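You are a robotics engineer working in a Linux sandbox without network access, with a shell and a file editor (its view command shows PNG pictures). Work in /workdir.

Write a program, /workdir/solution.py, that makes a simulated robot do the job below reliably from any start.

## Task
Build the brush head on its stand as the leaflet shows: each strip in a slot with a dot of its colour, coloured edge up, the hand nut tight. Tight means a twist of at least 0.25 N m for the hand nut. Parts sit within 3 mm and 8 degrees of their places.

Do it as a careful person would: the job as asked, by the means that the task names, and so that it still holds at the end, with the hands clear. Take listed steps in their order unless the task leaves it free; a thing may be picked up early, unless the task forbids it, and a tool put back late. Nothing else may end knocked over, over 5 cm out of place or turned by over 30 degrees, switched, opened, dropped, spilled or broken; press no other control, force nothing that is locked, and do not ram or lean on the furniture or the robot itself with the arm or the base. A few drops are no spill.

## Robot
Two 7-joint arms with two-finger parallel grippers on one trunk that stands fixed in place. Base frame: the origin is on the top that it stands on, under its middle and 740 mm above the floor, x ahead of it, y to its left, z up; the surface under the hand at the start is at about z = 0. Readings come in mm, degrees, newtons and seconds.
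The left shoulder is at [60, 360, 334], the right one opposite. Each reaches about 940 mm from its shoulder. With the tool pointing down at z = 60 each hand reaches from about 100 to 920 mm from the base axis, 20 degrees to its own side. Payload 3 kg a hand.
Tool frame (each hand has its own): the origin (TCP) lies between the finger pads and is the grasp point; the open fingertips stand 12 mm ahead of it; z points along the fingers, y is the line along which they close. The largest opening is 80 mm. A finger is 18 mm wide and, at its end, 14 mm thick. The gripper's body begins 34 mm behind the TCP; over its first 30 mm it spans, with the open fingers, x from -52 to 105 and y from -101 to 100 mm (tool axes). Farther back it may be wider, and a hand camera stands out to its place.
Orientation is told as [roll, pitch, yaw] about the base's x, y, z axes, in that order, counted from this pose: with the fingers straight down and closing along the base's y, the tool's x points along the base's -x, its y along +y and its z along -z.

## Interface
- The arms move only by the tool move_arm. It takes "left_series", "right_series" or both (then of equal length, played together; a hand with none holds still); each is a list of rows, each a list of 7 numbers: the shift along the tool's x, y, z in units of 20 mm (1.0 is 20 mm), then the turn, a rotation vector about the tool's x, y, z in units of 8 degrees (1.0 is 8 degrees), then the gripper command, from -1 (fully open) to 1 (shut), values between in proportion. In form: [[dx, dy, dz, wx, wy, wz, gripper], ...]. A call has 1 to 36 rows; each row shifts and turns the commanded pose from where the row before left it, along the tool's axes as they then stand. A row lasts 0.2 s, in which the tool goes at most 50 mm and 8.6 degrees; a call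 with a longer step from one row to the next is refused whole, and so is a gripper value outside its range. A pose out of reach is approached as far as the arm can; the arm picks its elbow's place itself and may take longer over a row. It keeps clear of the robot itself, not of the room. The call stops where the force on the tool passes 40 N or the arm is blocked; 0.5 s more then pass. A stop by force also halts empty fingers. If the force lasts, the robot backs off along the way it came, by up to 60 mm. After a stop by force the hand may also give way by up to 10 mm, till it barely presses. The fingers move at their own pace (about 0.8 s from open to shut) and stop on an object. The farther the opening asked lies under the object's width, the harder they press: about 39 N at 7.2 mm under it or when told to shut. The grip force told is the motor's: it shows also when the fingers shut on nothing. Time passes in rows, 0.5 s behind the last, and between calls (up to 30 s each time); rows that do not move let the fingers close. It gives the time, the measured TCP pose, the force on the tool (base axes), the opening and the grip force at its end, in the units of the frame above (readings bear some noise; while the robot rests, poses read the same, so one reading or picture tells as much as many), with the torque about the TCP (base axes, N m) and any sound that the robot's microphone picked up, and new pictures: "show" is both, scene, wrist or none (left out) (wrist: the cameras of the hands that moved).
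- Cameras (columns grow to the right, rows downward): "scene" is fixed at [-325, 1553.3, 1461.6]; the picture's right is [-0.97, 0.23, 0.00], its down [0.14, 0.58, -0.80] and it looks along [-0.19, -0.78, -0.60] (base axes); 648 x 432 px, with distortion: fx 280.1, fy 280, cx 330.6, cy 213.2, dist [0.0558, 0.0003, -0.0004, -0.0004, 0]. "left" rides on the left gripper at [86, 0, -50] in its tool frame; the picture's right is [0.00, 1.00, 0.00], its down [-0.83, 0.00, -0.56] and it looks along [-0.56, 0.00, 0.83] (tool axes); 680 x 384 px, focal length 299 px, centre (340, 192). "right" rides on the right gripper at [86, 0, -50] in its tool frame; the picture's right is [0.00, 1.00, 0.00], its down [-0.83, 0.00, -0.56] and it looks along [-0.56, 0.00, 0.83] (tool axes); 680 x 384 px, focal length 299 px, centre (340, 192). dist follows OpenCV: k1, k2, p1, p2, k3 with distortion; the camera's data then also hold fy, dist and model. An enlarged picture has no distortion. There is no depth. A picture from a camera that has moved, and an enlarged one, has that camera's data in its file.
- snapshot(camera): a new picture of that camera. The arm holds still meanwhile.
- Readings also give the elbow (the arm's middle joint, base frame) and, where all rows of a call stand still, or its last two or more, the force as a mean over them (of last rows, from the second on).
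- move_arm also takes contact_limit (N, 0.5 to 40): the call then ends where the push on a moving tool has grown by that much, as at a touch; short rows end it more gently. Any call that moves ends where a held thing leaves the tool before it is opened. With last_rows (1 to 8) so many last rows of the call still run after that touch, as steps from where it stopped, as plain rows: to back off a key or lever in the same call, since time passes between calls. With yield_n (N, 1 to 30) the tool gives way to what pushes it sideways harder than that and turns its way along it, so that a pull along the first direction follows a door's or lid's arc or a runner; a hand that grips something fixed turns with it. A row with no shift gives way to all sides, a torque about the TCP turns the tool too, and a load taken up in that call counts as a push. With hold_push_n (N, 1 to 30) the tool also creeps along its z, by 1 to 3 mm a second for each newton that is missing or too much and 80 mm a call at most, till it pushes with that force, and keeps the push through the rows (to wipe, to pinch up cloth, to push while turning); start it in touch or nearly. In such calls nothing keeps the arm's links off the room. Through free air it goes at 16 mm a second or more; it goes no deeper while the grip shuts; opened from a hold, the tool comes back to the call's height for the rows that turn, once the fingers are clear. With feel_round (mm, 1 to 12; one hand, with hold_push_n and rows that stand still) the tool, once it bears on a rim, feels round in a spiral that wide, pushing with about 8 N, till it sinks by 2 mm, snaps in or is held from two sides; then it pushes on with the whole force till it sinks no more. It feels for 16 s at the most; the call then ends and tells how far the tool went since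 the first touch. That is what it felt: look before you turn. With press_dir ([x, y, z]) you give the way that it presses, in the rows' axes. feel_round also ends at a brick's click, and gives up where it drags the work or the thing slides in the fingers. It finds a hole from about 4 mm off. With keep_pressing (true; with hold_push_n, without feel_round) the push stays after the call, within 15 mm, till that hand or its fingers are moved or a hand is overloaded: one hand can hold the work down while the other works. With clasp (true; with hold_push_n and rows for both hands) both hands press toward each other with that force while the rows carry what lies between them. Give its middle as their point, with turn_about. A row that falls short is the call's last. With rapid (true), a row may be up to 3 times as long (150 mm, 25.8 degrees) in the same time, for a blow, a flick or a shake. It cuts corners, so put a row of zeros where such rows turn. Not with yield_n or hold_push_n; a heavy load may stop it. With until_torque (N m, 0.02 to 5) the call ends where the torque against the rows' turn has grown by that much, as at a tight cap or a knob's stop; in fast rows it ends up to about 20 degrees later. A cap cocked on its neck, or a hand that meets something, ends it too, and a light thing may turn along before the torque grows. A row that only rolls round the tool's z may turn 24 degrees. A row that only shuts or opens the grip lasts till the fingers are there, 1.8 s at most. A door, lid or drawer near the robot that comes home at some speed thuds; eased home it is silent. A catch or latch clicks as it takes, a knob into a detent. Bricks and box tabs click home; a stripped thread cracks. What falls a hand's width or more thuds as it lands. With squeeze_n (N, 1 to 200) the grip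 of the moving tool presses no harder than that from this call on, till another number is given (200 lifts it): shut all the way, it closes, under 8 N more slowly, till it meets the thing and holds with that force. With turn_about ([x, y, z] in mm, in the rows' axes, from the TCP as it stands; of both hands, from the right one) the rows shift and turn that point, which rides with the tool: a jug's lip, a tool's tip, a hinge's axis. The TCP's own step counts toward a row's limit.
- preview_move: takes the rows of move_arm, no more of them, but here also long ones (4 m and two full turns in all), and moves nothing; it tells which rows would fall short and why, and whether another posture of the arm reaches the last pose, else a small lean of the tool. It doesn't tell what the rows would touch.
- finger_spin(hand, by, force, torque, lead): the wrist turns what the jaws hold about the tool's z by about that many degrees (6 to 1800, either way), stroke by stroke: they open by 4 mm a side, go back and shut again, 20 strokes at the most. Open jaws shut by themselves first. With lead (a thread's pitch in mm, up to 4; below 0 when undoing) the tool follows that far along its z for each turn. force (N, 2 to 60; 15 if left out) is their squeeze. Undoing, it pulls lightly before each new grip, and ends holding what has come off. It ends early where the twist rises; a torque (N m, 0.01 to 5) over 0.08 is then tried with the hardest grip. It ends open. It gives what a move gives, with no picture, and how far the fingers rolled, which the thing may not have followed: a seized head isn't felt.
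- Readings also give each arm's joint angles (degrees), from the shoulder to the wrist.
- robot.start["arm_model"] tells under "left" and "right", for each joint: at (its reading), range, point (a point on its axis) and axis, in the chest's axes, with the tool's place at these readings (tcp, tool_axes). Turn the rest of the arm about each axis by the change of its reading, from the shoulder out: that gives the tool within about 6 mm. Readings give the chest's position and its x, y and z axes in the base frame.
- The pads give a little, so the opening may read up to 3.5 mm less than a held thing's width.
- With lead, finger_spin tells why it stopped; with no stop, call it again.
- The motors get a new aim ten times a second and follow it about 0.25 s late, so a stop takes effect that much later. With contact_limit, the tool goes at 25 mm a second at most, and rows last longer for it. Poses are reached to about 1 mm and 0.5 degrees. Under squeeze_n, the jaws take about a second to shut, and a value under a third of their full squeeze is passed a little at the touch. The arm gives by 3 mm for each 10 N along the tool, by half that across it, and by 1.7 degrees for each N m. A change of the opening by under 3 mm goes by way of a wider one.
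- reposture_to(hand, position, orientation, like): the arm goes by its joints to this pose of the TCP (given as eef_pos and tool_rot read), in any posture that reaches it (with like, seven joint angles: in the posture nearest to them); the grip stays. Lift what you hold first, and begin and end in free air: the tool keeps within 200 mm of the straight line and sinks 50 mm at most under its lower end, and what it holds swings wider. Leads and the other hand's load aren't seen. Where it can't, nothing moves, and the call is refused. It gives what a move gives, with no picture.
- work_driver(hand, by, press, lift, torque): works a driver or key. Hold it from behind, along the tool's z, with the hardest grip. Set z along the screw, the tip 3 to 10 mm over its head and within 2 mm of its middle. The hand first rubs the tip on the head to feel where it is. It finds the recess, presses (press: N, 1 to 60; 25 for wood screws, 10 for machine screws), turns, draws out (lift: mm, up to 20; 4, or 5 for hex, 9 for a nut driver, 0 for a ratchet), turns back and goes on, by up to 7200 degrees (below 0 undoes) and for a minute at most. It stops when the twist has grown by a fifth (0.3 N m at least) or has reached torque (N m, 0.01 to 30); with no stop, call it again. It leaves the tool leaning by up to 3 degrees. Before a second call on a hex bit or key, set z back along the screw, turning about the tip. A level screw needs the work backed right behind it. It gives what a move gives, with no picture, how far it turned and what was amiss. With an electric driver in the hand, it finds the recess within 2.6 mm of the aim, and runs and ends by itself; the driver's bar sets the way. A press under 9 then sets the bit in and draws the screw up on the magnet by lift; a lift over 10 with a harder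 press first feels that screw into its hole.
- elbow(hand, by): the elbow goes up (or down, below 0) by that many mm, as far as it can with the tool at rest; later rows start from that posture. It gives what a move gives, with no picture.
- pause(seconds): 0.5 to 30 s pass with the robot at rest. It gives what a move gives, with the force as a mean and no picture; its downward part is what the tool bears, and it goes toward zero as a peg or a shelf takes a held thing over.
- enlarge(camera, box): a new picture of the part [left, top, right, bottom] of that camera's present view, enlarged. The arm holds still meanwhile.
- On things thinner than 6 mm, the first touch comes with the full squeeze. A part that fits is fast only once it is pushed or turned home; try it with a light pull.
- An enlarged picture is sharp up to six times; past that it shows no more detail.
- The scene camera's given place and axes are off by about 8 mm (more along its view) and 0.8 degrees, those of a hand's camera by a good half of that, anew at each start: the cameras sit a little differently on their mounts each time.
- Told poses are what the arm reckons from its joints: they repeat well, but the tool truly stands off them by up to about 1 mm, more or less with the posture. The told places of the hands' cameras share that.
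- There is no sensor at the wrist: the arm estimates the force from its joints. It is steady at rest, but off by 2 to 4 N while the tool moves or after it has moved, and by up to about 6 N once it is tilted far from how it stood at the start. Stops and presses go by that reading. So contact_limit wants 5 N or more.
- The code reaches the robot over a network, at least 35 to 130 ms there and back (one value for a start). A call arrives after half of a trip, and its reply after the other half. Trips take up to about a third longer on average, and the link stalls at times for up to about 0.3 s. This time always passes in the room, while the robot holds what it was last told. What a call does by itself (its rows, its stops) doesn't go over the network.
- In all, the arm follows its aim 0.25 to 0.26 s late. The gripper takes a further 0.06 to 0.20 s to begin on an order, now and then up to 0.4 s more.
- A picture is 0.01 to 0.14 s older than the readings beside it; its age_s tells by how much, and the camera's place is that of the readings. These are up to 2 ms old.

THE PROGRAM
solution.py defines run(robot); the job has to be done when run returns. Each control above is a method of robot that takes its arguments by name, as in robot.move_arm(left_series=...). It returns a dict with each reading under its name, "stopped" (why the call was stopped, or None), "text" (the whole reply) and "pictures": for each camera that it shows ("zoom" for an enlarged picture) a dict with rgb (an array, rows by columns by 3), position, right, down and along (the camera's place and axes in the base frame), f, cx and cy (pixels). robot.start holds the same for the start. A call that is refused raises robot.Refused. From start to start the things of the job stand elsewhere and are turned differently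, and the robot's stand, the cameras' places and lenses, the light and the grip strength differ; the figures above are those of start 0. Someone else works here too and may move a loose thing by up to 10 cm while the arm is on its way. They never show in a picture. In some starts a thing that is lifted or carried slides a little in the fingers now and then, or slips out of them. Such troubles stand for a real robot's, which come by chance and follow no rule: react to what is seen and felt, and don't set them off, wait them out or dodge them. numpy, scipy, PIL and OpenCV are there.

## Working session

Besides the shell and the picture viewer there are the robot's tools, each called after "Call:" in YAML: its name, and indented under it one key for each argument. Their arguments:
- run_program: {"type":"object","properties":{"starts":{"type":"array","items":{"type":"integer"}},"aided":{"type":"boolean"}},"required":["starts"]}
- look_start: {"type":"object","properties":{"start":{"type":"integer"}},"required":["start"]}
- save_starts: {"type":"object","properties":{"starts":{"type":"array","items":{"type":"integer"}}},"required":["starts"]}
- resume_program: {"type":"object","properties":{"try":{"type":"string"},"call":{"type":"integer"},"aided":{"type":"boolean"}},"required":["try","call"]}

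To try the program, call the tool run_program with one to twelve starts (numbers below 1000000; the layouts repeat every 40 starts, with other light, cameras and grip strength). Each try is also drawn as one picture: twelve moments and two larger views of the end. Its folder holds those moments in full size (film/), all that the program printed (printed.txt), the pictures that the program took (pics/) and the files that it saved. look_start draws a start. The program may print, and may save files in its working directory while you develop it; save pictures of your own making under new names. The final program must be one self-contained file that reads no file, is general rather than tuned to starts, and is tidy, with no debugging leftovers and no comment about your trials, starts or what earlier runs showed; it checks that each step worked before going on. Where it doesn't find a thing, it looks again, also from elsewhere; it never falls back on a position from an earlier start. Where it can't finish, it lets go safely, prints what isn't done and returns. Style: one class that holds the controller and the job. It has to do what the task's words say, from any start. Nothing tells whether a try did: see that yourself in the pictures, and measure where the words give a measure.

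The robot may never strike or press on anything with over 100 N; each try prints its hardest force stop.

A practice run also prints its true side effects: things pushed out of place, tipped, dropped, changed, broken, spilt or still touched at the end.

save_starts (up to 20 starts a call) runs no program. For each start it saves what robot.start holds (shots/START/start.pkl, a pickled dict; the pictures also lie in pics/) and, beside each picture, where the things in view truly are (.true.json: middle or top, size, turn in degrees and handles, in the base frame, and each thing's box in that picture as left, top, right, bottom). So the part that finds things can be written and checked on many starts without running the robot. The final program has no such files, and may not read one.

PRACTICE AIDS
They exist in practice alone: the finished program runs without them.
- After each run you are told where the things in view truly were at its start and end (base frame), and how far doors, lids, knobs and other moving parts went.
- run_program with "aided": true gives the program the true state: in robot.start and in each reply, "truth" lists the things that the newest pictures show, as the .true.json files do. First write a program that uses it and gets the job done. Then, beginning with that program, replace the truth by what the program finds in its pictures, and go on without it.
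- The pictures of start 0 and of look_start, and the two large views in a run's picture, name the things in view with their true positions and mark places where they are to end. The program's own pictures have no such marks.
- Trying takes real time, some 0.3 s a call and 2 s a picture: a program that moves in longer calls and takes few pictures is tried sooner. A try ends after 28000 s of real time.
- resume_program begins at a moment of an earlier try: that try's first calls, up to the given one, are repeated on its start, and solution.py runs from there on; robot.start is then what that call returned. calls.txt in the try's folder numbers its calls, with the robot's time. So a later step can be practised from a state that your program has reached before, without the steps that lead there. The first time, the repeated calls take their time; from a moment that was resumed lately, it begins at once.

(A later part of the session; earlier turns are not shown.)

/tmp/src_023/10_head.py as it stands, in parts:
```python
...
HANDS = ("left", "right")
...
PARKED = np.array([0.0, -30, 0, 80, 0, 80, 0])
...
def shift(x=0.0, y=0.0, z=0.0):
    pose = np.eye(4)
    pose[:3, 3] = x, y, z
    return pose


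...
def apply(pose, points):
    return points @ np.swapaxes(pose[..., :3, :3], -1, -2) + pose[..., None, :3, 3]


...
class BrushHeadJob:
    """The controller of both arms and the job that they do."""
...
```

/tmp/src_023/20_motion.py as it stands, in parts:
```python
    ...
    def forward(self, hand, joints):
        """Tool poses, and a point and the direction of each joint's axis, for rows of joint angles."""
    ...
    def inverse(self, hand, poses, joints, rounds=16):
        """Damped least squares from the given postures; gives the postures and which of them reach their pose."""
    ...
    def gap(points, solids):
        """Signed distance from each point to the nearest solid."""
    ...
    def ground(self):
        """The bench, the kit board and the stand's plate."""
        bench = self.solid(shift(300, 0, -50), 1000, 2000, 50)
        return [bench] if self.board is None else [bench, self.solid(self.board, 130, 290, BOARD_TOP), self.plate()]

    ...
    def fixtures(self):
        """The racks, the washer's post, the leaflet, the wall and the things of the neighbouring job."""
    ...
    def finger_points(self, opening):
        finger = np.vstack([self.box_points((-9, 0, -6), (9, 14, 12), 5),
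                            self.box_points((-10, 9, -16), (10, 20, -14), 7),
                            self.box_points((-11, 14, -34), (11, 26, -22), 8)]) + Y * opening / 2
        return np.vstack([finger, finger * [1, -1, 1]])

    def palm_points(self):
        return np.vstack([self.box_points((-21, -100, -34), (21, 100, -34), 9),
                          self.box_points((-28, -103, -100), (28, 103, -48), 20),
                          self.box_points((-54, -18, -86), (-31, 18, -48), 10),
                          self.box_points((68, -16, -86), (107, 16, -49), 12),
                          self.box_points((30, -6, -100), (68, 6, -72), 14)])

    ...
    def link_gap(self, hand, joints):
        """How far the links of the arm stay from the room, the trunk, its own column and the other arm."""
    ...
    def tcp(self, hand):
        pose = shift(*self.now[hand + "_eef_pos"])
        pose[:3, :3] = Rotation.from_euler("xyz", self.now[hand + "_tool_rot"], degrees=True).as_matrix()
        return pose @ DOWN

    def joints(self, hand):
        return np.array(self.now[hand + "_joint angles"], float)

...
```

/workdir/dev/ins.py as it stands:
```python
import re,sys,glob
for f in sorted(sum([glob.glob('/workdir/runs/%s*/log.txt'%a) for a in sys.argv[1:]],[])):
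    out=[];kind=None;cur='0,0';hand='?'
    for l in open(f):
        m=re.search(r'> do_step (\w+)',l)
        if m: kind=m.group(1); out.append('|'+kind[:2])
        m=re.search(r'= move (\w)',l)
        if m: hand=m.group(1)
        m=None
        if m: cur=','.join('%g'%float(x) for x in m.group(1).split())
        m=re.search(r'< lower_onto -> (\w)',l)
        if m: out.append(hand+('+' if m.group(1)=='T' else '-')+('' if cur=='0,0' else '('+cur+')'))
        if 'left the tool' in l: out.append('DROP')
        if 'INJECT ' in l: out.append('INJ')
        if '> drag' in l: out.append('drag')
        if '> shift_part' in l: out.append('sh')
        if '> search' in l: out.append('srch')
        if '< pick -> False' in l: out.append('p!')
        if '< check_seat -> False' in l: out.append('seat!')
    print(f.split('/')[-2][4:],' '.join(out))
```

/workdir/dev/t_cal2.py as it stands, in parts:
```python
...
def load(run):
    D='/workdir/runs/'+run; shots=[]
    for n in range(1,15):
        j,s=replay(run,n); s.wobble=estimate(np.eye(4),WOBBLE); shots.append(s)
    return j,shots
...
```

Call:
run_program:
  starts: [11,17,19,20,21,24,25,29,30,31,33,34]
  aided: true

```text
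start 11: the program ran to its end; ended at 1418 s after 918 calls; force stops 0; side effects: brush strip4 is still touched; picture: runs/023_start11/film.png
truly, at the start (base frame, mm): slotted hub middle [368.0, 473.0, 37.0], turned -56.0 degrees; end flange middle [263.0, 427.0, 16.0], turned 152.0 degrees; spacer ring middle [189.0, -11.0, 8.0], turned 111.0 degrees; end flange middle [224.0, 176.0, 16.0], turned -23.0 degrees; red brush strip middle [318.0, 355.0, 37.0], turned -90.0 degrees; blue brush strip middle [318.0, 35.0, 37.0], turned -90.0 degrees; red brush strip middle [362.0, 355.0, 37.0], turned -90.0 degrees; blue brush strip middle [362.0, 35.0, 37.0], turned -90.0 degrees; red brush strip middle [406.0, 355.0, 37.0], turned -90.0 degrees; blue brush strip middle [406.0, 35.0, 37.0], turned -90.0 degrees; red brush strip middle [450.0, 355.0, 37.0], turned -90.0 degrees; blue brush strip middle [450.0, 35.0, 37.0], turned -90.0 degrees; thick washer middle [250.0, 240.0, 22.0], turned -90.0 degrees; hand nut middle [371.0, -35.0, 20.0], turned -100.0 degrees; leaflet middle [603.0, 236.0, 133.0], turned -87.0 degrees; cup hinge middle [470.0, -145.0, 31.0], turned -90.0 degrees
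truly, at the end (base frame, mm): slotted hub middle [365.0, 195.0, 91.0], turned -179.0 degrees; end flange middle [263.0, 427.0, 16.0], turned 152.0 degrees; end flange middle [365.0, 194.0, 62.0], turned 49.0 degrees; red brush strip middle [319.0, 194.0, 90.0], turned -179.0 degrees; blue brush strip middle [318.0, 35.0, 37.0], turned -90.0 degrees; red brush strip middle [364.0, 241.0, 90.0], turned 91.0 degrees; blue brush strip middle [362.0, 35.0, 37.0], turned -90.0 degrees; red brush strip middle [250.0, -44.0, 204.0], turned -180.0 degrees; blue brush strip middle [406.0, 35.0, 37.0], turned -90.0 degrees; red brush strip middle [366.0, 149.0, 90.0], turned -89.0 degrees; blue brush strip middle [450.0, 35.0, 37.0], turned -90.0 degrees; thick washer middle [250.0, 240.0, 22.0], turned -90.0 degrees; hand nut middle [371.0, -35.0, 20.0], turned -100.0 degrees; door rail middle [315.0, -152.0, 9.0], turned 0.0 degrees; door rail middle [315.0, -228.0, 9.0], turned 0.0 degrees; dressing stand middle [365.0, 195.0, 85.0], turned -90.0 degrees
Stopped: found no place to put the red strip down. Not done: red strip, blue strip, blue strip, blue strip, blue strip, end flange, spacer ring, washer, hand nut
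The hands are not clear: found no place to put the red strip down
t=1400 calls=918 shots=198 cpu=338

start 17: the program ran to its end; ended at 890 s after 585 calls; force stops 0; side effects: none; picture: runs/023_start17/film.png
truly, at the start (base frame, mm): slotted hub middle [362.0, 382.0, 37.0], turned -124.0 degrees; end flange middle [162.0, 220.0, 4.0], turned -35.0 degrees; red brush strip middle [318.0, 255.0, 37.0], turned -90.0 degrees; blue brush strip middle [318.0, -65.0, 37.0], turned -90.0 degrees; blue brush strip middle [362.0, -65.0, 37.0], turned -90.0 degrees; blue brush strip middle [406.0, -65.0, 37.0], turned -90.0 degrees; red brush strip middle [450.0, 255.0, 37.0], turned -90.0 degrees; cup hinge middle [470.0, -245.0, 31.0], turned -90.0 degrees; leaflet middle [613.0, 115.0, 133.0], turned -89.0 degrees; cup hinge middle [470.0, -325.0, 31.0], turned -90.0 degrees; dressing stand middle [365.0, 95.0, 85.0], turned -90.0 degrees; brush head kit board middle [340.0, 95.0, 12.0], turned -90.0 degrees; door rail middle [315.0, -328.0, 9.0], turned 0.0 degrees; plain stile middle [355.0, -404.0, 9.0], turned 0.0 degrees
truly, at the end (base frame, mm): slotted hub middle [365.0, 95.0, 91.0], turned 89.0 degrees; spacer ring middle [365.0, 95.0, 50.0], turned -156.0 degrees; end flange middle [365.0, 94.0, 62.0], turned 93.0 degrees; spacer ring middle [365.0, 95.0, 131.0], turned -146.0 degrees; end flange middle [366.0, 95.0, 120.0], turned -114.0 degrees; red brush strip middle [319.0, 96.0, 90.0], turned 179.0 degrees; blue brush strip middle [332.0, 63.0, 90.0], turned -136.0 degrees; red brush strip middle [367.0, 141.0, 90.0], turned 89.0 degrees; blue brush strip middle [333.0, 129.0, 90.0], turned 134.0 degrees; red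 brush strip middle [364.0, 49.0, 90.0], turned -91.0 degrees; blue brush strip middle [399.0, 127.0, 90.0], turned 44.0 degrees; red brush strip middle [411.0, 94.0, 90.0], turned -1.0 degrees; blue brush strip middle [397.0, 62.0, 90.0], turned -46.0 degrees; thick washer middle [365.0, 95.0, 141.0], turned 109.0 degrees; hand nut middle [365.0, 95.0, 151.0], turned 130.0 degrees
The brush head is built and its nut is tight.
t=890 calls=585 shots=110 cpu=44

start 19: the program ran to its end; ended at 1384 s after 675 calls; force stops 0; side effects: none; picture: runs/023_start19/film.png
truly, at the start (base frame, mm): slotted hub middle [393.0, 293.0, 37.0], turned 77.0 degrees; spacer ring middle [307.0, 295.0, 20.0], turned 80.0 degrees; end flange middle [518.0, 356.0, 4.0], turned 87.0 degrees; spacer ring middle [187.0, 92.0, 8.0], turned -89.0 degrees; end flange middle [332.0, -235.0, 16.0], turned -52.0 degrees; red brush strip middle [318.0, 205.0, 37.0], turned -90.0 degrees; blue brush strip middle [318.0, -115.0, 37.0], turned -90.0 degrees; red brush strip middle [362.0, 205.0, 37.0], turned -90.0 degrees; blue brush strip middle [362.0, -115.0, 37.0], turned -90.0 degrees; red brush strip middle [406.0, 205.0, 37.0], turned -90.0 degrees; blue brush strip middle [406.0, -115.0, 37.0], turned -90.0 degrees; red brush strip middle [450.0, 205.0, 37.0], turned -90.0 degrees; blue brush strip middle [450.0, -115.0, 37.0], turned -90.0 degrees; thick washer middle [250.0, 90.0, 22.0], turned -90.0 degrees; hand nut middle [195.0, -219.0, 10.0], turned -59.0 degrees; leaflet middle [608.0, 43.0, 133.0], turned -92.0 degrees
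truly, at the end (base frame, mm): slotted hub middle [365.0, 45.0, 91.0], turned -92.0 degrees; spacer ring middle [364.0, 46.0, 131.0], turned 134.0 degrees; end flange middle [365.0, 45.0, 62.0], turned -70.0 degrees; spacer ring middle [365.0, 46.0, 50.0], turned 123.0 degrees; end flange middle [365.0, 45.0, 120.0], turned -70.0 degrees; red brush strip middle [319.0, 47.0, 90.0], turned 178.0 degrees; blue brush strip middle [331.0, 14.0, 90.0], turned -137.0 degrees; red brush strip middle [363.0, -1.0, 90.0], turned -92.0 degrees; blue brush strip middle [333.0, 79.0, 90.0], turned 133.0 degrees; red brush strip middle [367.0, 91.0, 90.0], turned 88.0 degrees; blue brush strip middle [396.0, 11.0, 90.0], turned -47.0 degrees; red brush strip middle [411.0, 43.0, 90.0], turned -2.0 degrees; blue brush strip middle [399.0, 76.0, 90.0], turned 43.0 degrees; thick washer middle [364.0, 45.0, 141.0], turned -37.0 degrees; hand nut middle [365.0, 45.0, 151.0], turned 96.0 degrees
The brush head is built and its nut is tight.
t=1384 calls=675 shots=126 cpu=57

start 20: the program ran to its end; ended at 955 s after 582 calls; force stops 0; side effects: none; picture: runs/023_start20/film.png
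truly, at the start (base frame, mm): slotted hub middle [321.0, 443.0, 25.0], turned 135.0 degrees; spacer ring middle [266.0, 71.0, 20.0], turned -169.0 degrees; end flange middle [271.0, 343.0, 16.0], turned 17.0 degrees; spacer ring middle [251.0, -184.0, 20.0], turned -127.0 degrees; end flange middle [180.0, 39.0, 4.0], turned -99.0 degrees; red brush strip middle [318.0, 255.0, 37.0], turned -90.0 degrees; blue brush strip middle [318.0, -65.0, 37.0], turned -90.0 degrees; red brush strip middle [362.0, 255.0, 37.0], turned -90.0 degrees; blue brush strip middle [362.0, -65.0, 37.0], turned -90.0 degrees; red brush strip middle [406.0, 255.0, 37.0], turned -90.0 degrees; blue brush strip middle [406.0, -65.0, 37.0], turned -90.0 degrees; red brush strip middle [450.0, 255.0, 37.0], turned -90.0 degrees; blue brush strip middle [450.0, -65.0, 37.0], turned -90.0 degrees; thick washer middle [250.0, 140.0, 22.0], turned -90.0 degrees; hand nut middle [361.0, -145.0, 20.0], turned -66.0 degrees; leaflet middle [603.0, 168.0, 133.0], turned -93.0 degrees
truly, at the end (base frame, mm): slotted hub middle [365.0, 95.0, 91.0], turned 87.0 degrees; spacer ring middle [365.0, 95.0, 131.0], turned 74.0 degrees; end flange middle [364.0, 95.0, 120.0], turned -137.0 degrees; spacer ring middle [365.0, 95.0, 50.0], turned 71.0 degrees; end flange middle [364.0, 95.0, 62.0], turned -57.0 degrees; red brush strip middle [319.0, 98.0, 90.0], turned 177.0 degrees; blue brush strip middle [330.0, 64.0, 90.0], turned -138.0 degrees; red brush strip middle [367.0, 141.0, 90.0], turned 87.0 degrees; blue brush strip middle [334.0, 129.0, 90.0], turned 132.0 degrees; red brush strip middle [362.0, 49.0, 90.0], turned -93.0 degrees; blue brush strip middle [396.0, 61.0, 90.0], turned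 -48.0 degrees; red brush strip middle [411.0, 92.0, 90.0], turned -3.0 degrees; blue brush strip middle [399.0, 126.0, 90.0], turned 42.0 degrees; thick washer middle [365.0, 95.0, 141.0], turned 147.0 degrees; hand nut middle [365.0, 95.0, 151.0], turned -170.0 degrees
The brush head is built and its nut is tight.
t=955 calls=582 shots=110 cpu=46

start 21: the program ran to its end; ended at 940 s after 622 calls; force stops 0; side effects: none; picture: runs/023_start21/film.png
truly, at the start (base frame, mm): slotted hub middle [219.0, 319.0, 37.0], turned 129.0 degrees; spacer ring middle [429.0, 361.0, 20.0], turned 128.0 degrees; end flange middle [102.0, 132.0, 4.0], turned 85.0 degrees; spacer ring middle [181.0, -102.0, 8.0], turned -46.0 degrees; end flange middle [205.0, 69.0, 14.0], turned -49.0 degrees; red brush strip middle [318.0, 255.0, 37.0], turned -90.0 degrees; blue brush strip middle [318.0, -65.0, 37.0], turned -90.0 degrees; red brush strip middle [362.0, 255.0, 37.0], turned -90.0 degrees; blue brush strip middle [362.0, -65.0, 37.0], turned -90.0 degrees; red brush strip middle [406.0, 255.0, 37.0], turned -90.0 degrees; blue brush strip middle [406.0, -65.0, 37.0], turned -90.0 degrees; red brush strip middle [450.0, 255.0, 37.0], turned -90.0 degrees; blue brush strip middle [450.0, -65.0, 37.0], turned -90.0 degrees; thick washer middle [250.0, 140.0, 22.0], turned -90.0 degrees; hand nut middle [256.0, -179.0, 20.0], turned 57.0 degrees; leaflet middle [603.0, 40.0, 133.0], turned -91.0 degrees
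truly, at the end (base frame, mm): slotted hub middle [365.0, 95.0, 91.0], turned -179.0 degrees; spacer ring middle [365.0, 95.0, 132.0], turned -162.0 degrees; end flange middle [364.0, 94.0, 62.0], turned -130.0 degrees; spacer ring middle [365.0, 94.0, 50.0], turned -44.0 degrees; end flange middle [365.0, 94.0, 120.0], turned -171.0 degrees; red brush strip middle [319.0, 95.0, 90.0], turned -179.0 degrees; blue brush strip middle [333.0, 62.0, 90.0], turned -134.0 degrees; red brush strip middle [364.0, 141.0, 90.0], turned 91.0 degrees; blue brush strip middle [331.0, 127.0, 90.0], turned 136.0 degrees; red brush strip middle [366.0, 49.0, 90.0], turned -89.0 degrees; blue brush strip middle [398.0, 63.0, 90.0], turned -44.0 degrees; red brush strip middle [411.0, 95.0, 90.0], turned 1.0 degrees; blue brush strip middle [397.0, 128.0, 90.0], turned 46.0 degrees; thick washer middle [365.0, 95.0, 142.0], turned -33.0 degrees; hand nut middle [365.0, 95.0, 152.0], turned -4.0 degrees
The brush head is built and its nut is tight.
t=940 calls=622 shots=120 cpu=44

start 24: the program ran to its end; ended at 2 s after 4 calls; force stops 0; side effects: none; picture: runs/023_start24/film.png
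truly, at the start (base frame, mm): slotted hub middle [131.0, 154.0, 25.0], turned 127.0 degrees; spacer ring middle [364.0, 281.0, 20.0], turned 91.0 degrees; end flange middle [250.0, 339.0, 15.0], turned -156.0 degrees; spacer ring middle [101.0, -139.0, 8.0], turned -56.0 degrees; end flange middle [88.0, 66.0, 4.0], turned 171.0 degrees; red brush strip middle [268.0, 205.0, 37.0], turned -90.0 degrees; blue brush strip middle [268.0, -115.0, 37.0], turned -90.0 degrees; red brush strip middle [312.0, 205.0, 37.0], turned -90.0 degrees; blue brush strip middle [312.0, -115.0, 37.0], turned -90.0 degrees; red brush strip middle [356.0, 205.0, 37.0], turned -90.0 degrees; blue brush strip middle [356.0, -115.0, 37.0], turned -90.0 degrees; red brush strip middle [400.0, 205.0, 37.0], turned -90.0 degrees; blue brush strip middle [400.0, -115.0, 37.0], turned -90.0 degrees; thick washer middle [200.0, 90.0, 22.0], turned -90.0 degrees; hand nut middle [133.0, -67.0, 8.0], turned -70.0 degrees; cup hinge middle [420.0, -295.0, 31.0], turned -90.0 degrees
truly, at the end (base frame, mm): slotted hub middle [131.0, 154.0, 25.0], turned 127.0 degrees; spacer ring middle [364.0, 281.0, 20.0], turned 91.0 degrees; end flange middle [250.0, 339.0, 15.0], turned -156.0 degrees; spacer ring middle [101.0, -139.0, 8.0], turned -56.0 degrees; end flange middle [88.0, 66.0, 4.0], turned 171.0 degrees; red brush strip middle [268.0, 205.0, 37.0], turned -90.0 degrees; blue brush strip middle [268.0, -115.0, 37.0], turned -90.0 degrees; red brush strip middle [312.0, 205.0, 37.0], turned -90.0 degrees; blue brush strip middle [312.0, -115.0, 37.0], turned -90.0 degrees; red brush strip middle [356.0, 205.0, 37.0], turned -90.0 degrees; blue brush strip middle [356.0, -115.0, 37.0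], turned -90.0 degrees; red brush strip middle [400.0, 205.0, 37.0], turned -90.0 degrees; blue brush strip middle [400.0, -115.0, 37.0], turned -90.0 degrees; thick washer middle [200.0, 90.0, 22.0], turned -90.0 degrees; hand nut middle [133.0, -67.0, 8.0], turned -70.0 degrees; leaflet middle [554.0, 82.0, 133.0], turned -90.0 degrees
Stopped: the left arm cannot get out of the way. Not done: spacer ring, end flange, hub, red strip, red strip, red strip, red strip, blue strip, blue strip, blue strip, blue strip, end flange, spacer ring, washer, hand nut
The hands are not clear: the left arm cannot get out of the way
t=2 calls=4 shots=0 cpu=0

start 25: the program ran to its end; ended at 946 s after 627 calls; force stops 0; side effects: none; picture: runs/023_start25/film.png
truly, at the start (base frame, mm): slotted hub middle [445.0, 366.0, 37.0], turned -155.0 degrees; spacer ring middle [462.0, 68.0, 20.0], turned -105.0 degrees; spacer ring middle [246.0, -99.0, 20.0], turned 179.0 degrees; end flange middle [96.0, -4.0, 4.0], turned -171.0 degrees; blue brush strip middle [318.0, -65.0, 37.0], turned -90.0 degrees; red brush strip middle [362.0, 255.0, 37.0], turned -90.0 degrees; blue brush strip middle [362.0, -65.0, 37.0], turned -90.0 degrees; red brush strip middle [406.0, 255.0, 37.0], turned -90.0 degrees; blue brush strip middle [406.0, -65.0, 37.0], turned -90.0 degrees; red brush strip middle [450.0, 255.0, 37.0], turned -90.0 degrees; blue brush strip middle [450.0, -65.0, 37.0], turned -90.0 degrees; leaflet middle [605.0, 69.0, 133.0], turned -87.0 degrees; cup hinge middle [470.0, -245.0, 31.0], turned -90.0 degrees; cup hinge middle [470.0, -325.0, 31.0], turned -90.0 degrees; dressing stand middle [365.0, 95.0, 85.0], turned -90.0 degrees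; brush head kit board middle [340.0, 95.0, 12.0], turned -90.0 degrees
truly, at the end (base frame, mm): slotted hub middle [365.0, 95.0, 91.0], turned -2.0 degrees; spacer ring middle [365.0, 95.0, 50.0], turned 110.0 degrees; end flange middle [365.0, 94.0, 120.0], turned 46.0 degrees; spacer ring middle [365.0, 95.0, 131.0], turned 27.0 degrees; end flange middle [365.0, 95.0, 62.0], turned 16.0 degrees; red brush strip middle [319.0, 97.0, 90.0], turned 178.0 degrees; blue brush strip middle [332.0, 63.0, 90.0], turned -137.0 degrees; red brush strip middle [368.0, 141.0, 90.0], turned 88.0 degrees; blue brush strip middle [334.0, 129.0, 90.0], turned 133.0 degrees; red brush strip middle [364.0, 49.0, 90.0], turned -92.0 degrees; blue brush strip middle [397.0, 61.0, 90.0], turned -47.0 degrees; red brush strip middle [411.0, 93.0, 90.0], turned -2.0 degrees; blue brush strip middle [399.0, 126.0, 90.0], turned 43.0 degrees; thick washer middle [365.0, 95.0, 141.0], turned 112.0 degrees; hand nut middle [365.0, 95.0, 151.0], turned -97.0 degrees
The brush head is built and its nut is tight.
t=946 calls=627 shots=118 cpu=53

start 29: the program ran to its end; ended at 1008 s after 665 calls; force stops 4, the hardest at 53 N; side effects: none; picture: runs/023_start29/film.png
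truly, at the start (base frame, mm): slotted hub middle [365.0, 468.0, 31.0], turned 97.0 degrees; end flange middle [265.0, 477.0, 4.0], turned 83.0 degrees; spacer ring middle [135.0, -115.0, 8.0], turned 93.0 degrees; end flange middle [223.0, -125.0, 16.0], turned -113.0 degrees; red brush strip middle [268.0, 305.0, 37.0], turned -90.0 degrees; blue brush strip middle [268.0, -15.0, 37.0], turned -90.0 degrees; red brush strip middle [312.0, 305.0, 37.0], turned -90.0 degrees; blue brush strip middle [312.0, -15.0, 37.0], turned -90.0 degrees; red brush strip middle [356.0, 305.0, 37.0], turned -90.0 degrees; blue brush strip middle [356.0, -15.0, 37.0], turned -90.0 degrees; red brush strip middle [400.0, 305.0, 37.0], turned -90.0 degrees; blue brush strip middle [400.0, -15.0, 37.0], turned -90.0 degrees; thick washer middle [200.0, 190.0, 22.0], turned -90.0 degrees; hand nut middle [139.0, 45.0, 8.0], turned 66.0 degrees; leaflet middle [554.0, 130.0, 133.0], turned -93.0 degrees; cup hinge middle [420.0, -195.0, 31.0], turned -90.0 degrees
truly, at the end (base frame, mm): slotted hub middle [316.0, 145.0, 91.0], turned 0.0 degrees; spacer ring middle [316.0, 145.0, 132.0], turned -56.0 degrees; end flange middle [315.0, 145.0, 120.0], turned -59.0 degrees; spacer ring middle [316.0, 145.0, 50.0], turned 79.0 degrees; end flange middle [316.0, 145.0, 62.0], turned -112.0 degrees; red brush strip middle [269.0, 145.0, 90.0], turned 180.0 degrees; blue brush strip middle [283.0, 112.0, 90.0], turned -135.0 degrees; red brush strip middle [316.0, 191.0, 90.0], turned 90.0 degrees; blue brush strip middle [348.0, 112.0, 90.0], turned -45.0 degrees; red brush strip middle [316.0, 99.0, 90.0], turned -90.0 degrees; blue brush strip middle [348.0, 178.0, 90.0], turned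 45.0 degrees; red brush strip middle [362.0, 145.0, 90.0], turned 0.0 degrees; blue brush strip middle [283.0, 178.0, 90.0], turned 135.0 degrees; thick washer middle [315.0, 145.0, 142.0], turned 1.0 degrees; hand nut middle [315.0, 145.0, 152.0], turned -160.0 degrees
The brush head is built and its nut is tight.
t=1008 calls=665 shots=123 cpu=66

start 30: the program ran to its end; ended at 2 s after 4 calls; force stops 0; side effects: none; picture: runs/023_start30/film.png
truly, at the start (base frame, mm): slotted hub middle [255.0, 328.0, 37.0], turned 97.0 degrees; spacer ring middle [326.0, 282.0, 20.0], turned 74.0 degrees; end flange middle [394.0, 376.0, 4.0], turned -114.0 degrees; spacer ring middle [395.0, -211.0, 20.0], turned 144.0 degrees; end flange middle [326.0, -199.0, 16.0], turned -78.0 degrees; red brush strip middle [318.0, 205.0, 37.0], turned -90.0 degrees; blue brush strip middle [318.0, -115.0, 37.0], turned -90.0 degrees; red brush strip middle [362.0, 205.0, 37.0], turned -90.0 degrees; blue brush strip middle [362.0, -115.0, 37.0], turned -90.0 degrees; red brush strip middle [406.0, 205.0, 37.0], turned -90.0 degrees; blue brush strip middle [406.0, -115.0, 37.0], turned -90.0 degrees; red brush strip middle [450.0, 205.0, 37.0], turned -90.0 degrees; blue brush strip middle [450.0, -115.0, 37.0], turned -90.0 degrees; thick washer middle [250.0, 90.0, 22.0], turned -90.0 degrees; hand nut middle [328.0, -54.0, 20.0], turned -174.0 degrees; leaflet middle [611.0, 43.0, 133.0], turned -92.0 degrees
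truly, at the end (base frame, mm): slotted hub middle [255.0, 328.0, 37.0], turned 97.0 degrees; spacer ring middle [326.0, 282.0, 20.0], turned 74.0 degrees; end flange middle [394.0, 376.0, 4.0], turned -114.0 degrees; spacer ring middle [395.0, -211.0, 20.0], turned 144.0 degrees; end flange middle [326.0, -199.0, 16.0], turned -78.0 degrees; red brush strip middle [318.0, 205.0, 37.0], turned -90.0 degrees; blue brush strip middle [318.0, -115.0, 37.0], turned -90.0 degrees; red brush strip middle [362.0, 205.0, 37.0], turned -90.0 degrees; blue brush strip middle [362.0, -115.0, 37.0], turned -90.0 degrees; red brush strip middle [406.0, 205.0, 37.0], turned -90.0 degrees; blue brush strip middle [406.0, -115.0, 37.0], turned -90.0 degrees; red brush strip middle [450.0, 205.0, 37.0], turned -90.0 degrees; blue brush strip middle [450.0, -115.0, 37.0], turned -90.0 degrees; thick washer middle [250.0, 90.0, 22.0], turned -90.0 degrees; hand nut middle [328.0, -54.0, 20.0], turned -174.0 degrees; leaflet middle [611.0, 43.0, 133.0], turned -92.0 degrees
Stopped: the left arm cannot get out of the way. Not done: spacer ring, end flange, hub, red strip, red strip, red strip, red strip, blue strip, blue strip, blue strip, blue strip, end flange, spacer ring, washer, hand nut
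The hands are not clear: the left arm cannot get out of the way
t=2 calls=4 shots=0 cpu=0

start 31: the program ran to its end; ended at 948 s after 632 calls; force stops 0; side effects: none; picture: runs/023_start31/film.png
truly, at the start (base frame, mm): slotted hub middle [310.0, 411.0, 31.0], turned -47.0 degrees; end flange middle [453.0, 358.0, 16.0], turned -47.0 degrees; blue brush strip middle [318.0, -65.0, 37.0], turned -90.0 degrees; red brush strip middle [362.0, 255.0, 37.0], turned -90.0 degrees; blue brush strip middle [362.0, -65.0, 37.0], turned -90.0 degrees; red brush strip middle [406.0, 255.0, 37.0], turned -90.0 degrees; blue brush strip middle [406.0, -65.0, 37.0], turned -90.0 degrees; red brush strip middle [450.0, 255.0, 37.0], turned -90.0 degrees; blue brush strip middle [450.0, -65.0, 37.0], turned -90.0 degrees; leaflet middle [591.0, 91.0, 133.0], turned -88.0 degrees; cup hinge middle [470.0, -245.0, 31.0], turned -90.0 degrees; dressing stand middle [365.0, 95.0, 85.0], turned -90.0 degrees; brush head kit board middle [340.0, 95.0, 12.0], turned -90.0 degrees; cup hinge middle [470.0, -325.0, 31.0], turned -90.0 degrees
truly, at the end (base frame, mm): slotted hub middle [365.0, 95.0, 91.0], turned -92.0 degrees; spacer ring middle [365.0, 95.0, 131.0], turned 122.0 degrees; end flange middle [365.0, 95.0, 62.0], turned 76.0 degrees; end flange middle [365.0, 96.0, 120.0], turned 74.0 degrees; red brush strip middle [319.0, 96.0, 90.0], turned 178.0 degrees; blue brush strip middle [331.0, 63.0, 90.0], turned -137.0 degrees; red brush strip middle [366.0, 141.0, 90.0], turned 88.0 degrees; blue brush strip middle [333.0, 128.0, 90.0], turned 133.0 degrees; red brush strip middle [363.0, 49.0, 90.0], turned -92.0 degrees;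 blue brush strip middle [396.0, 61.0, 90.0], turned -47.0 degrees; red brush strip middle [411.0, 93.0, 90.0], turned -2.0 degrees; blue brush strip middle [398.0, 127.0, 90.0], turned 43.0 degrees; thick washer middle [365.0, 95.0, 141.0], turned 28.0 degrees; hand nut middle [365.0, 95.0, 151.0], turned 12.0 degrees
The brush head is built and its nut is tight.
t=948 calls=632 shots=120 cpu=59

start 33: the program ran to its end; ended at 1136 s after 726 calls; force stops 0; side effects: none; picture: runs/023_start33/film.png
truly, at the start (base frame, mm): slotted hub middle [387.0, 442.0, 25.0], turned -126.0 degrees; spacer ring middle [488.0, 350.0, 8.0], turned -115.0 degrees; end flange middle [283.0, 431.0, 4.0], turned -93.0 degrees; spacer ring middle [230.0, 60.0, 20.0], turned -74.0 degrees; end flange middle [212.0, -164.0, 16.0], turned -164.0 degrees; red brush strip middle [318.0, 255.0, 37.0], turned -90.0 degrees; blue brush strip middle [318.0, -65.0, 37.0], turned -90.0 degrees; red brush strip middle [362.0, 255.0, 37.0], turned -90.0 degrees; blue brush strip middle [362.0, -65.0, 37.0], turned -90.0 degrees; red brush strip middle [406.0, 255.0, 37.0], turned -90.0 degrees; blue brush strip middle [406.0, -65.0, 37.0], turned -90.0 degrees; red brush strip middle [450.0, 255.0, 37.0], turned -90.0 degrees; blue brush strip middle [450.0, -65.0, 37.0], turned -90.0 degrees; thick washer middle [250.0, 140.0, 22.0], turned -90.0 degrees; hand nut middle [398.0, -171.0, 20.0], turned 34.0 degrees; leaflet middle [595.0, 78.0, 133.0], turned -91.0 degrees
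truly, at the end (base frame, mm): slotted hub middle [365.0, 95.0, 91.0], turned 177.0 degrees; end flange middle [366.0, 94.0, 120.0], turned 175.0 degrees; spacer ring middle [365.0, 95.0, 131.0], turned -178.0 degrees; end flange middle [365.0, 95.0, 62.0], turned -129.0 degrees; red brush strip middle [319.0, 97.0, 90.0], turned 177.0 degrees; blue brush strip middle [331.0, 64.0, 90.0], turned -138.0 degrees; red brush strip middle [367.0, 141.0, 90.0], turned 87.0 degrees; blue brush strip middle [334.0, 130.0, 90.0], turned 132.0 degrees; red brush strip middle [363.0, 49.0, 90.0], turned -93.0 degrees; blue brush strip middle [396.0, 61.0, 90.0], turned -48.0 degrees; red brush strip middle [411.0, 92.0, 90.0], turned -3.0 degrees; blue brush strip middle [399.0, 126.0, 90.0], turned 42.0 degrees; hand nut middle [365.0, 95.0, 151.0], turned -99.0 degrees
The brush head is built and its nut is tight.
t=1136 calls=726 shots=125 cpu=120

start 34: the program ran to its end; ended at 892 s after 580 calls; force stops 0; side effects: none; picture: runs/023_start34/film.png
truly, at the start (base frame, mm): slotted hub middle [325.0, 367.0, 25.0], turned 103.0 degrees; spacer ring middle [416.0, 366.0, 8.0], turned 40.0 degrees; end flange middle [180.0, 195.0, 4.0], turned -94.0 degrees; spacer ring middle [394.0, -194.0, 20.0], turned -65.0 degrees; end flange middle [136.0, -81.0, 4.0], turned -110.0 degrees; red brush strip middle [318.0, 205.0, 37.0], turned -90.0 degrees; blue brush strip middle [318.0, -115.0, 37.0], turned -90.0 degrees; red brush strip middle [362.0, 205.0, 37.0], turned -90.0 degrees; blue brush strip middle [362.0, -115.0, 37.0], turned -90.0 degrees; red brush strip middle [406.0, 205.0, 37.0], turned -90.0 degrees; blue brush strip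 middle [406.0, -115.0, 37.0], turned -90.0 degrees; red brush strip middle [450.0, 205.0, 37.0], turned -90.0 degrees; blue brush strip middle [450.0, -115.0, 37.0], turned -90.0 degrees; thick washer middle [250.0, 90.0, 22.0], turned -90.0 degrees; hand nut middle [176.0, -174.0, 8.0], turned 147.0 degrees; cup hinge middle [470.0, -295.0, 31.0], turned -90.0 degrees
truly, at the end (base frame, mm): slotted hub middle [365.0, 45.0, 91.0], turned -92.0 degrees; spacer ring middle [365.0, 44.0, 50.0], turned 123.0 degrees; end flange middle [365.0, 45.0, 62.0], turned -123.0 degrees; spacer ring middle [365.0, 45.0, 131.0], turned -99.0 degrees; end flange middle [365.0, 45.0, 120.0], turned -172.0 degrees; red brush strip middle [319.0, 47.0, 90.0], turned 178.0 degrees; blue brush strip middle [334.0, 79.0, 90.0], turned 133.0 degrees; red brush strip middle [363.0, -1.0, 90.0], turned -92.0 degrees; blue brush strip middle [331.0, 14.0, 90.0], turned -137.0 degrees; red brush strip middle [367.0, 91.0, 90.0], turned 88.0 degrees; blue brush strip middle [397.0, 11.0, 90.0], turned -47.0 degrees; red brush strip middle [411.0, 43.0, 90.0], turned -2.0 degrees; blue brush strip middle [399.0, 76.0, 90.0], turned 43.0 degrees; thick washer middle [365.0, 45.0, 141.0], turned -32.0 degrees; hand nut middle [365.0, 45.0, 151.0], turned 173.0 degrees
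The brush head is built and its nut is tight.
t=892 calls=580 shots=110 cpu=42
```

```bash
cd /workdir; python3 dev/ins.py 023; cat runs/023_start24/log.txt runs/023_start30/log.txt | cut -c1-250; cat runs/023_start24/calls.txt | cut -c1-200
```

```text
start11 |ri sh p! srch r+ |fl r+ |hu l+ |re r+ |re r+ |re DROP srch sh l+ |re sh p! sh p! srch sh sh drag sh sh sh drag sh drag sh p! sh
start17 |ri l+ |fl r+ |hu r+ |re r+ |re r+ |re l+ |re l+ |bl l+ |bl l+ |bl l+ |bl l+ |fl r+ |ri l+ |wa r+ |nu l+
start19 sh |ri r+ |fl l+ |hu r+ |re r+ |re l+ |re r+ |re l+ |bl l+ |bl l+ |bl l+ |bl l+ |fl l+ |ri r+ |wa r+ |nu l+ seat! sh l+
start20 |ri l+ |fl r+ |hu l+ |re r+ |re r+ |re l+ |re l+ |bl l+ |bl l+ |bl l+ |bl l+ |fl r+ |ri r+ |wa r+ |nu l+
start21 |ri l+ |fl r+ |hu r+ |re r- r+ |re r+ |re l+ |re l+ |bl l+ |bl l- l+ |bl l+ |bl l+ |fl r+ |ri l+ |wa r+ |nu l- l- l+
start24 
start25 |ri r+ |fl sh l+ |hu l+ |re r+ |re r+ |re l+ |re l+ |bl l+ |bl l+ |bl l+ |bl l+ |fl r- r+ |ri l+ |wa r+ |nu r+
start29 |ri sh l+ |fl sh l+ |hu l- l+ |re r+ |re r+ |re l+ |re l+ |bl l+ |bl p! p! l+ |bl p! p! l+ |bl l+ |fl r+ |ri r+ |wa r+ |nu r+
start30 
start31 |ri r+ |fl l+ |hu DROP p! srch l+ |re r+ |re r+ |re DROP p! srch l+ |re l+ |bl l+ |bl l+ |bl l+ |bl l+ |fl r+ |ri r+ |wa r+ |nu r+
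start33 |ri l+ |fl p! p! p! p! p! p! p! p! p! p! p! p! p! p! p! p! sh l+ |hu l+ |re r+ |re r+ |re l+ |re l+ |bl l+ |bl l+ |bl p! srch l+ |bl l+ |fl l+ |ri p! srch r+ |wa r+ |nu l+
start34 |ri l+ |fl r+ |hu r+ |re r+ |re l+ |re r+ |re l+ |bl l+ |bl l+ |bl l+ |bl l+ |fl l+ |ri l+ |wa r+ |nu l+
   0.0    0  > survey
   0.0    0   > find_kit
   1.7    4      = swing left [  0. -30.   0.  80.   0.  80.   0.] -> False  (0.0s)
   1.7    4      = swing left [  0. -30.   0.  80.   0.  80.   0.] -> False  (0.0s)
   1.7    4  > withdraw
   1.7    4   = holds -> False (80.0, 80.0) (0.0s)
   1.7    4   = swing left [  0. -30.   0.  80.   0.  80.   0.] -> False  (0.0s)
   1.7    4   = swing left [  0. -30.   0.  80.   0.  80.   0.] -> False  (0.0s)
   0.0    0  > survey
   0.0    0   > find_kit
   2.1    4      = swing left [  0. -30.   0.  80.   0.  80.   0.] -> False  (0.0s)
   2.1    4      = swing left [  0. -30.   0.  80.   0.  80.   0.] -> False  (0.0s)
   2.1    4  > withdraw
   2.1    4   = holds -> False (80.1, 80.1) (0.0s)
   2.1    4   = swing left [  0. -30.   0.  80.   0.  80.   0.] -> False  (0.0s)
   2.1    4   = swing left [  0. -30.   0.  80.   0.  80.   0.] -> False  (0.0s)
1 0.1 s preview_move
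2 0.8 s move_arm
3 0.9 s preview_move
4 1.7 s move_arm
```

```bash
cd /workdir; grep -n "^.\{12\} *!\|REFUSED" runs/023_start29/log.txt | grep -v "contact\|pushed back\|twist at" | cut -c1-260 | head -20; grep -c . runs/023_start11/log.txt; grep -n "do_step\|left the tool\|> set_down\|> shift_part\|> drag" runs/023_start11/log.txt | cut -c1-170
```

```text
789: 191.5  118       REFUSED reposture_to it found no way there; nothing moved
790: 195.0  120       REFUSED reposture_to it found no way there; nothing moved
1209: 357.6  255        ! move_arm stopped in row 15 (left hand): the force on the tool changed by as much as was asked; the commanded pose now lies on the row's line, as far along as the tool got [] [315.1, 145.6, 175.4] [-0.8, -0.9, -1.8] 57.7
1475: 569.9  432        ! reposture_to stopped (right hand): the force on the tool passed its limit at 53 N (the readings are from after the stop); the commanded pose is now the measured one [] [623.9, -277.7, 547.0] [-2.0, -0.5, -3.7] 22.6
1487: 574.4  434        ! reposture_to stopped (right hand): the force on the tool passed its limit at 53 N (the readings are from after the stop); the commanded pose is now the measured one [] [626.3, -284.0, 541.9] [-0.3, -0.2, -1.3] 22.6
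1552: 615.4  469        ! reposture_to stopped (right hand): the force on the tool passed its limit at 40 N (the readings are from after the stop); the commanded pose is now the measured one [] [625.4, -280.5, 561.4] [-0.2, -0.9, -1.0] 22.6
1566: 620.0  471        ! reposture_to stopped (right hand): the force on the tool passed its limit at 40 N (the readings are from after the stop); the commanded pose is now the measured one [] [626.5, -285.0, 558.7] [0.0, -1.2, -1.1] 22.6
1867: 826.3  656        ! move_arm stopped in row 6 (right hand): the force on the tool changed by as much as was asked; the commanded pose now lies on the row's line, as far along as the tool got [] [314.9, 145.2, 168.8] [0.8, -0.3, 0.1] 37.7
4859
761: 149.8  100  > do_step ring
769: 149.8  100   > shift_part <ring [158.2 422.1   8.2] t0 y4 s0.95/155>
2829: 682.0  492  < do_step -> None  (70.4s)
2830: 682.0  492  > do_step flange
2884: 717.4  524  < do_step -> None  (2.7s)
2885: 717.4  524  > do_step hub
2931: 764.3  557  < do_step -> None  (0.8s)
2932: 764.3  557  > do_step red
2982: 804.2  591  < do_step -> None  (0.7s)
2983: 804.2  591  > do_step red
3029: 840.3  622  < do_step -> None  (0.7s)
3030: 840.3  622  > do_step red
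3062: 859.0  638        ! reposture_to stopped (left hand): the held thing left the tool; the commanded pose is now the measured one [] [407.6, 349.9, 215.0] [-1.0, -0.1,
3260: 895.3  660   > shift_part <red [453.6 354.3  36.6] t10 y-90 s0.86/140>
3287: 919.4  675    > set_down
3448: 982.5  720  < do_step -> None  (20.0s)
3449: 982.5  720  > do_step red
3451: 982.5  720   > shift_part <red [424.9 354.4  31.3] t72 y-90 s0.96/118>
3478: 991.8  726   > shift_part <red [425.2 353.4  31.3] t82 y-89 s0.96/118>
3600:1022.0  744   > shift_part <red [427.  353.2  28. ] t90 y-90 s0.94/154>
3636:1046.6  758    > set_down
3863:1102.3  772   > shift_part <red [252.3 -47.6  16.2] t90 y120 s0.89/187>
3866:1102.3  772    > drag <red [252.3 -47.6  16.2] t90 y120 s0.89/187> <way left c-33 [116.9 -59.6  32.9] lean0 yaw105>
3978:1137.8  784   > shift_part <red [240.4 -48.4  16.1] t90 y120 s0.87/202>
4005:1164.4  799    > set_down
4192:1209.4  813   > shift_part <red [254.3 -44.2  16.3] t90 y-2 s0.89/187>
4240:1241.2  828    > set_down
4438:1297.7  844   > shift_part <red [252.  -46.8  16.1] t90 y-180 s0.93/154>
4441:1297.7  844    > drag <red [252.  -46.8  16.1] t90 y-180 s0.93/154> <way right c-31 [120.   85.6  32.8] lean0 yaw-135>
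4550:1336.1  859   > shift_part <red [250.9 -44.8  16.3] t90 y-180 s0.93/181>
4553:1336.1  859    > drag <red [250.9 -44.8  16.3] t90 y-180 s0.93/181> <way right c-31 [118.8  87.6  33. ] lean0 yaw45>
4671:1365.8  871   > shift_part <red [249.6 -43.9  16.6] t90 y-180 s0.90/166>
4690:1378.3  876   > shift_part <red [249.6 -43.9  16.6] t90 y-180 s0.90/166>
4721:1400.0  891    > set_down
4792:1400.0  907   > set_down
```

```bash
cd /workdir/dev; cat > t_s24.py <<'EOF'
from rep import *
for run in ('023_start24','023_start30','023_start17'):
    st=pickle.load(open('/workdir/runs/%s/start.pkl'%run,'rb')); j=BrushHeadJob(Record(start=st))
    for hand in HANDS:
        q=j.joints(hand); t=j.tcp(hand); up=shift(z=max(350-t[2,3],0))@t; q2,_=j.inverse(hand,up[None],q[None])
        post=np.linspace(q2[0],PARKED,20); poses=j.forward(hand,post)[0]
        pts=np.vstack([j.finger_points(80)[::4],j.palm_points()[::2]])
        print(run,hand,t[:3,3],q2[0],'\n  hand',np.round(j.gap(apply(poses,pts),j.ground()+j.fixtures()).min(1)),'\n  link',np.round(j.link_gap(hand,post)))
EOF
python3 t_s24.py; sed -n 1462,1500p ../runs/023_start29/log.txt | grep -v " fit " | cut -c1-220
```

```text
023_start24 left [604.7 314.3 338.3] [  1.88  -1.04   2.88 117.1    0.16  63.83   4.79] 
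  hand [ 27.  23.  21.  20.  22.  25.  31.  38.  47.  57.  70.  84. 100. 118. 137. 155. 174. 195. 217. 240.] 
  link [ 23.  23.  26.  30.  36.  43.  52.  63.  76.  90. 106. 123. 142. 162. 184. 207. 231. 241. 240. 240.]
023_start24 right [ 577.4 -242.9  325. ] [  8.39  -3.7    4.28 120.22   0.31  63.47  12.51] 
  hand [ 54.  48.  44.  42.  41.  43.  46.  51.  59.  68.  79.  92. 107. 123. 141. 158. 176. 196. 217. 240.] 
  link [ 50.  48.  49.  51.  55.  60.  68.  77.  88. 100. 115. 131. 148. 167. 188. 210. 234. 242. 240. 239.]
023_start30 left [613.2 276.4 288.7] [  4.52   1.28   4.1  114.29  -0.1   64.43   8.57] 
  hand [ 18.  14.  13.  13.  15.  18.  24.  32.  41.  52.  65.  80.  97. 115. 135. 153. 172. 194. 216. 240.] 
  link [ 14.  15.  18.  22.  28.  36.  46.  57.  70.  85. 101. 119. 138. 159. 181. 205. 230. 242. 241. 240.]
023_start30 right [ 511.7 -166.1  334.2] [ 17.7  -10.43   5.28 127.68   1.07  62.71  22.51] 
  hand [ 68.  95. 101.  94.  89.  86.  86.  87.  90.  95. 102. 112. 123. 137. 152. 166. 182. 200. 219. 240.] 
  link [116. 110. 105. 103. 102. 104. 107. 112. 119. 127. 138. 150. 165. 181. 199. 218. 240. 242. 241. 240.]
023_start17 left [536.4 318.2 318.8] [  2.46 -12.57   2.43 129.95   0.6   62.72   4.66] 
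  hand [ 68.  87.  81.  77.  74.  74.  75.  79.  84.  91. 100. 110. 123. 137. 153. 167. 183. 201. 220. 240.] 
  link [ 90.  87.  86.  86.  88.  92.  97. 104. 113. 123. 135. 149. 164. 181. 200. 220. 241. 241. 240. 240.]
023_start17 right [ 547.  -118.1  277.5] [ 21.68  -1.42   4.67 117.56   0.13  63.85  26.29] 
  hand [ 68.  75.  68.  62.  59.  57.  58.  61.  66.  73.  83.  94. 108. 123. 141. 157. 175. 195. 217. 240.] 
  link [ 80.  75.  72.  71.  72.  74.  79.  86.  95. 105. 118. 133. 149. 167. 187. 209. 233. 243. 241. 239.]
 564.5  429      < find_on_stand -> <blue [282.3 112.1  90.2] t2 y-136 s1.00/43>  (0.0s)
 564.5  429     < check_seat -> True  (0.0s)
 564.5  429    < leave_on_stand -> True  (0.0s)
 564.5  429   < mount_held -> True  (0.3s)
 564.5  429  < do_step -> None  (0.7s)
 564.5  429  > do_step blue
 564.5  429    = plan_mount left blue [-2.   0.  17.7] -> ()  (0.0s)
 564.5  429    = plan_mount right blue [-2.   0.  17.8] -> ()  (0.0s)
 564.5  429    = plan_mount left blue [-0.8  0.  27.2] -> (<way left c13 [349.3 109.8 117.9] lean6 yaw-46>,<way left c16 [350.2 178.8 117.8] lean6 yaw44>)  (0.1s)
 564.5  429    = plan_mount right blue [-0.8  0.  27.2] -> (<way right c0 [281.2 179.7 117.9] lean6 yaw134>,<way right c13 [350.2 178.8 117.8] lean6 yaw44>)  (0.0s)
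 564.5  429   = plan_fetch <blue [312.3 -15.4  36.7] t1 y-90 s0.85/898> -> [4: <way right c17 [312.  -17.5  63.8] lean6 yaw-90>]  (0.5s)
 564.5  429   > pick <blue [312.3 -15.4  36.7] t1 y-90 s0.85/898> <way right c17 [312.  -17.5  63.8] lean6 yaw-90>
 569.9  431     = swing left [  0. -30.   0.  80.   0.  80.   0.] -> True  (0.0s)
 569.9  432        ! reposture_to stopped (right hand): the force on the tool passed its limit at 53 N (the readings are from after the stop); the commanded pose is now the measured one [] [623.9, -277.7, 547.0] [-2.0, -
 572.9  432     = swing right [ -82.9   19.2  132.4  154.1  -18.6   35.2 -204.6] [311.2 -25.6 215. ] -> False  (0.0s)
 572.9  432    = enter <way right c17 [312.  -17.5  63.8] lean6 yaw-90> -> False  (0.1s)
 572.9  432   < pick -> False  (0.1s)
 572.9  432    = plan_mount left blue [-2.   0.  17.7] -> ()  (0.0s)
 572.9  432    = plan_mount right blue [-2.   0.  17.8] -> ()  (0.0s)
 572.9  432    = plan_mount left blue [-0.8  0.  27.2] -> (<way left c13 [349.3 109.8 117.9] lean6 yaw-46>,<way left c16 [350.2 178.8 117.8] lean6 yaw44>)  (0.1s)
 572.9  432    = plan_mount right blue [-0.8  0.  26.8] -> (<way right c0 [281.2 179.7 117.5] lean6 yaw134>,<way right c13 [350.2 178.7 117.4] lean6 yaw44>)  (0.0s)
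 572.9  432    = plan_mount left blue [-2.1  0.  19.4] -> (<way left c13 [349.2 109.7 110.1] lean12 yaw-46>,<way left c16 [350.2 178.8 110.1] lean12 yaw44>)  (0.1s)
 572.9  432    = plan_mount right blue [-2.1  0.  19.4] -> (<way right c1 [281.2 179.7 110.2] lean12 yaw134>,<way right c13 [350.2 178.8 110.1] lean12 yaw44>)  (0.0s)
 572.9  432   = plan_fetch <blue [312.3 -15.4  36.7] t1 y-90 s0.85/898> -> [8: <way right c14 [312.1 -17.5  56. ] lean12 yaw-90>]  (0.8s)
 572.9  432   > pick <blue [312.3 -15.4  36.7] t1 y-90 s0.85/898> <way right c14 [312.1 -17.5  56. ] lean12 yaw-90>
 574.4  434        ! reposture_to stopped (right hand): the force on the tool passed its limit at 53 N (the readings are from after the stop); the commanded pose is now the measured one [] [626.3, -284.0, 541.9] [-0.3, -
 575.6  434     = swing right [ -88.3   25.7  131.8  160.6  -22.1   29.6 -206.5] [310.3 -51.9 215. ] -> False  (0.0s)
 575.6  434    = enter <way right c14 [312.1 -17.5  56. ] lean12 yaw-90> -> False  (0.0s)
 575.6  434   < pick -> False  (0.0s)
 575.6  434    = plan_mount left blue [-2.   0.  17.7] -> ()  (0.0s)
 575.6  434    = plan_mount right blue [-2.   0.  17.8] -> ()  (0.0s)
 575.6  434    = plan_mount left blue [-0.8  0.  27.2] -> (<way left c13 [349.3 109.8 117.9] lean6 yaw-46>,<way left c16 [350.2 178.8 117.8] lean6 yaw44>)  (0.1s)
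 575.6  434    = plan_mount right blue [-0.8  0.  26.8] -> (<way right c0 [281.2 179.7 117.5] lean6 yaw134>,<way right c13 [350.2 178.7 117.4] lean6 yaw44>)  (0.0s)
 575.6  434    = plan_mount left blue [-2.1  0.  19.4] -> (<way left c13 [349.2 109.7 110.1] lean12 yaw-46>,<way left c16 [350.2 178.8 110.1] lean12 yaw44>)  (0.1s)
 575.6  434    = plan_mount right blue [-2.1  0.  19.1] -> (<way right c1 [281.2 179.6 109.9] lean12 yaw134>,<way right c13 [350.1 178.7 109.8] lean12 yaw44>)  (0.0s)
 575.6  434   = plan_fetch <blue [312.3 -15.4  36.7] t1 y-90 s0.85/898> -> [8: <way left c18 [312.1 -17.5  56. ] lean12 yaw-90>]  (0.7s)
 575.6  434   > pick <blue [312.3 -15.4  36.7] t1 y-90 s0.85/898> <way left c18 [312.1 -17.5  56. ] lean12 yaw-90>
 580.3  436     = swing right [  0. -30.   0.  80.   0.  80.   0.] -> True  (0.0s)
 582.9  437     = swing left [ 60.5   1.   -1.  134.3  -8.1  55.2 -25.2] [311.3 -33.4 215. ] -> True  (0.0s)
```

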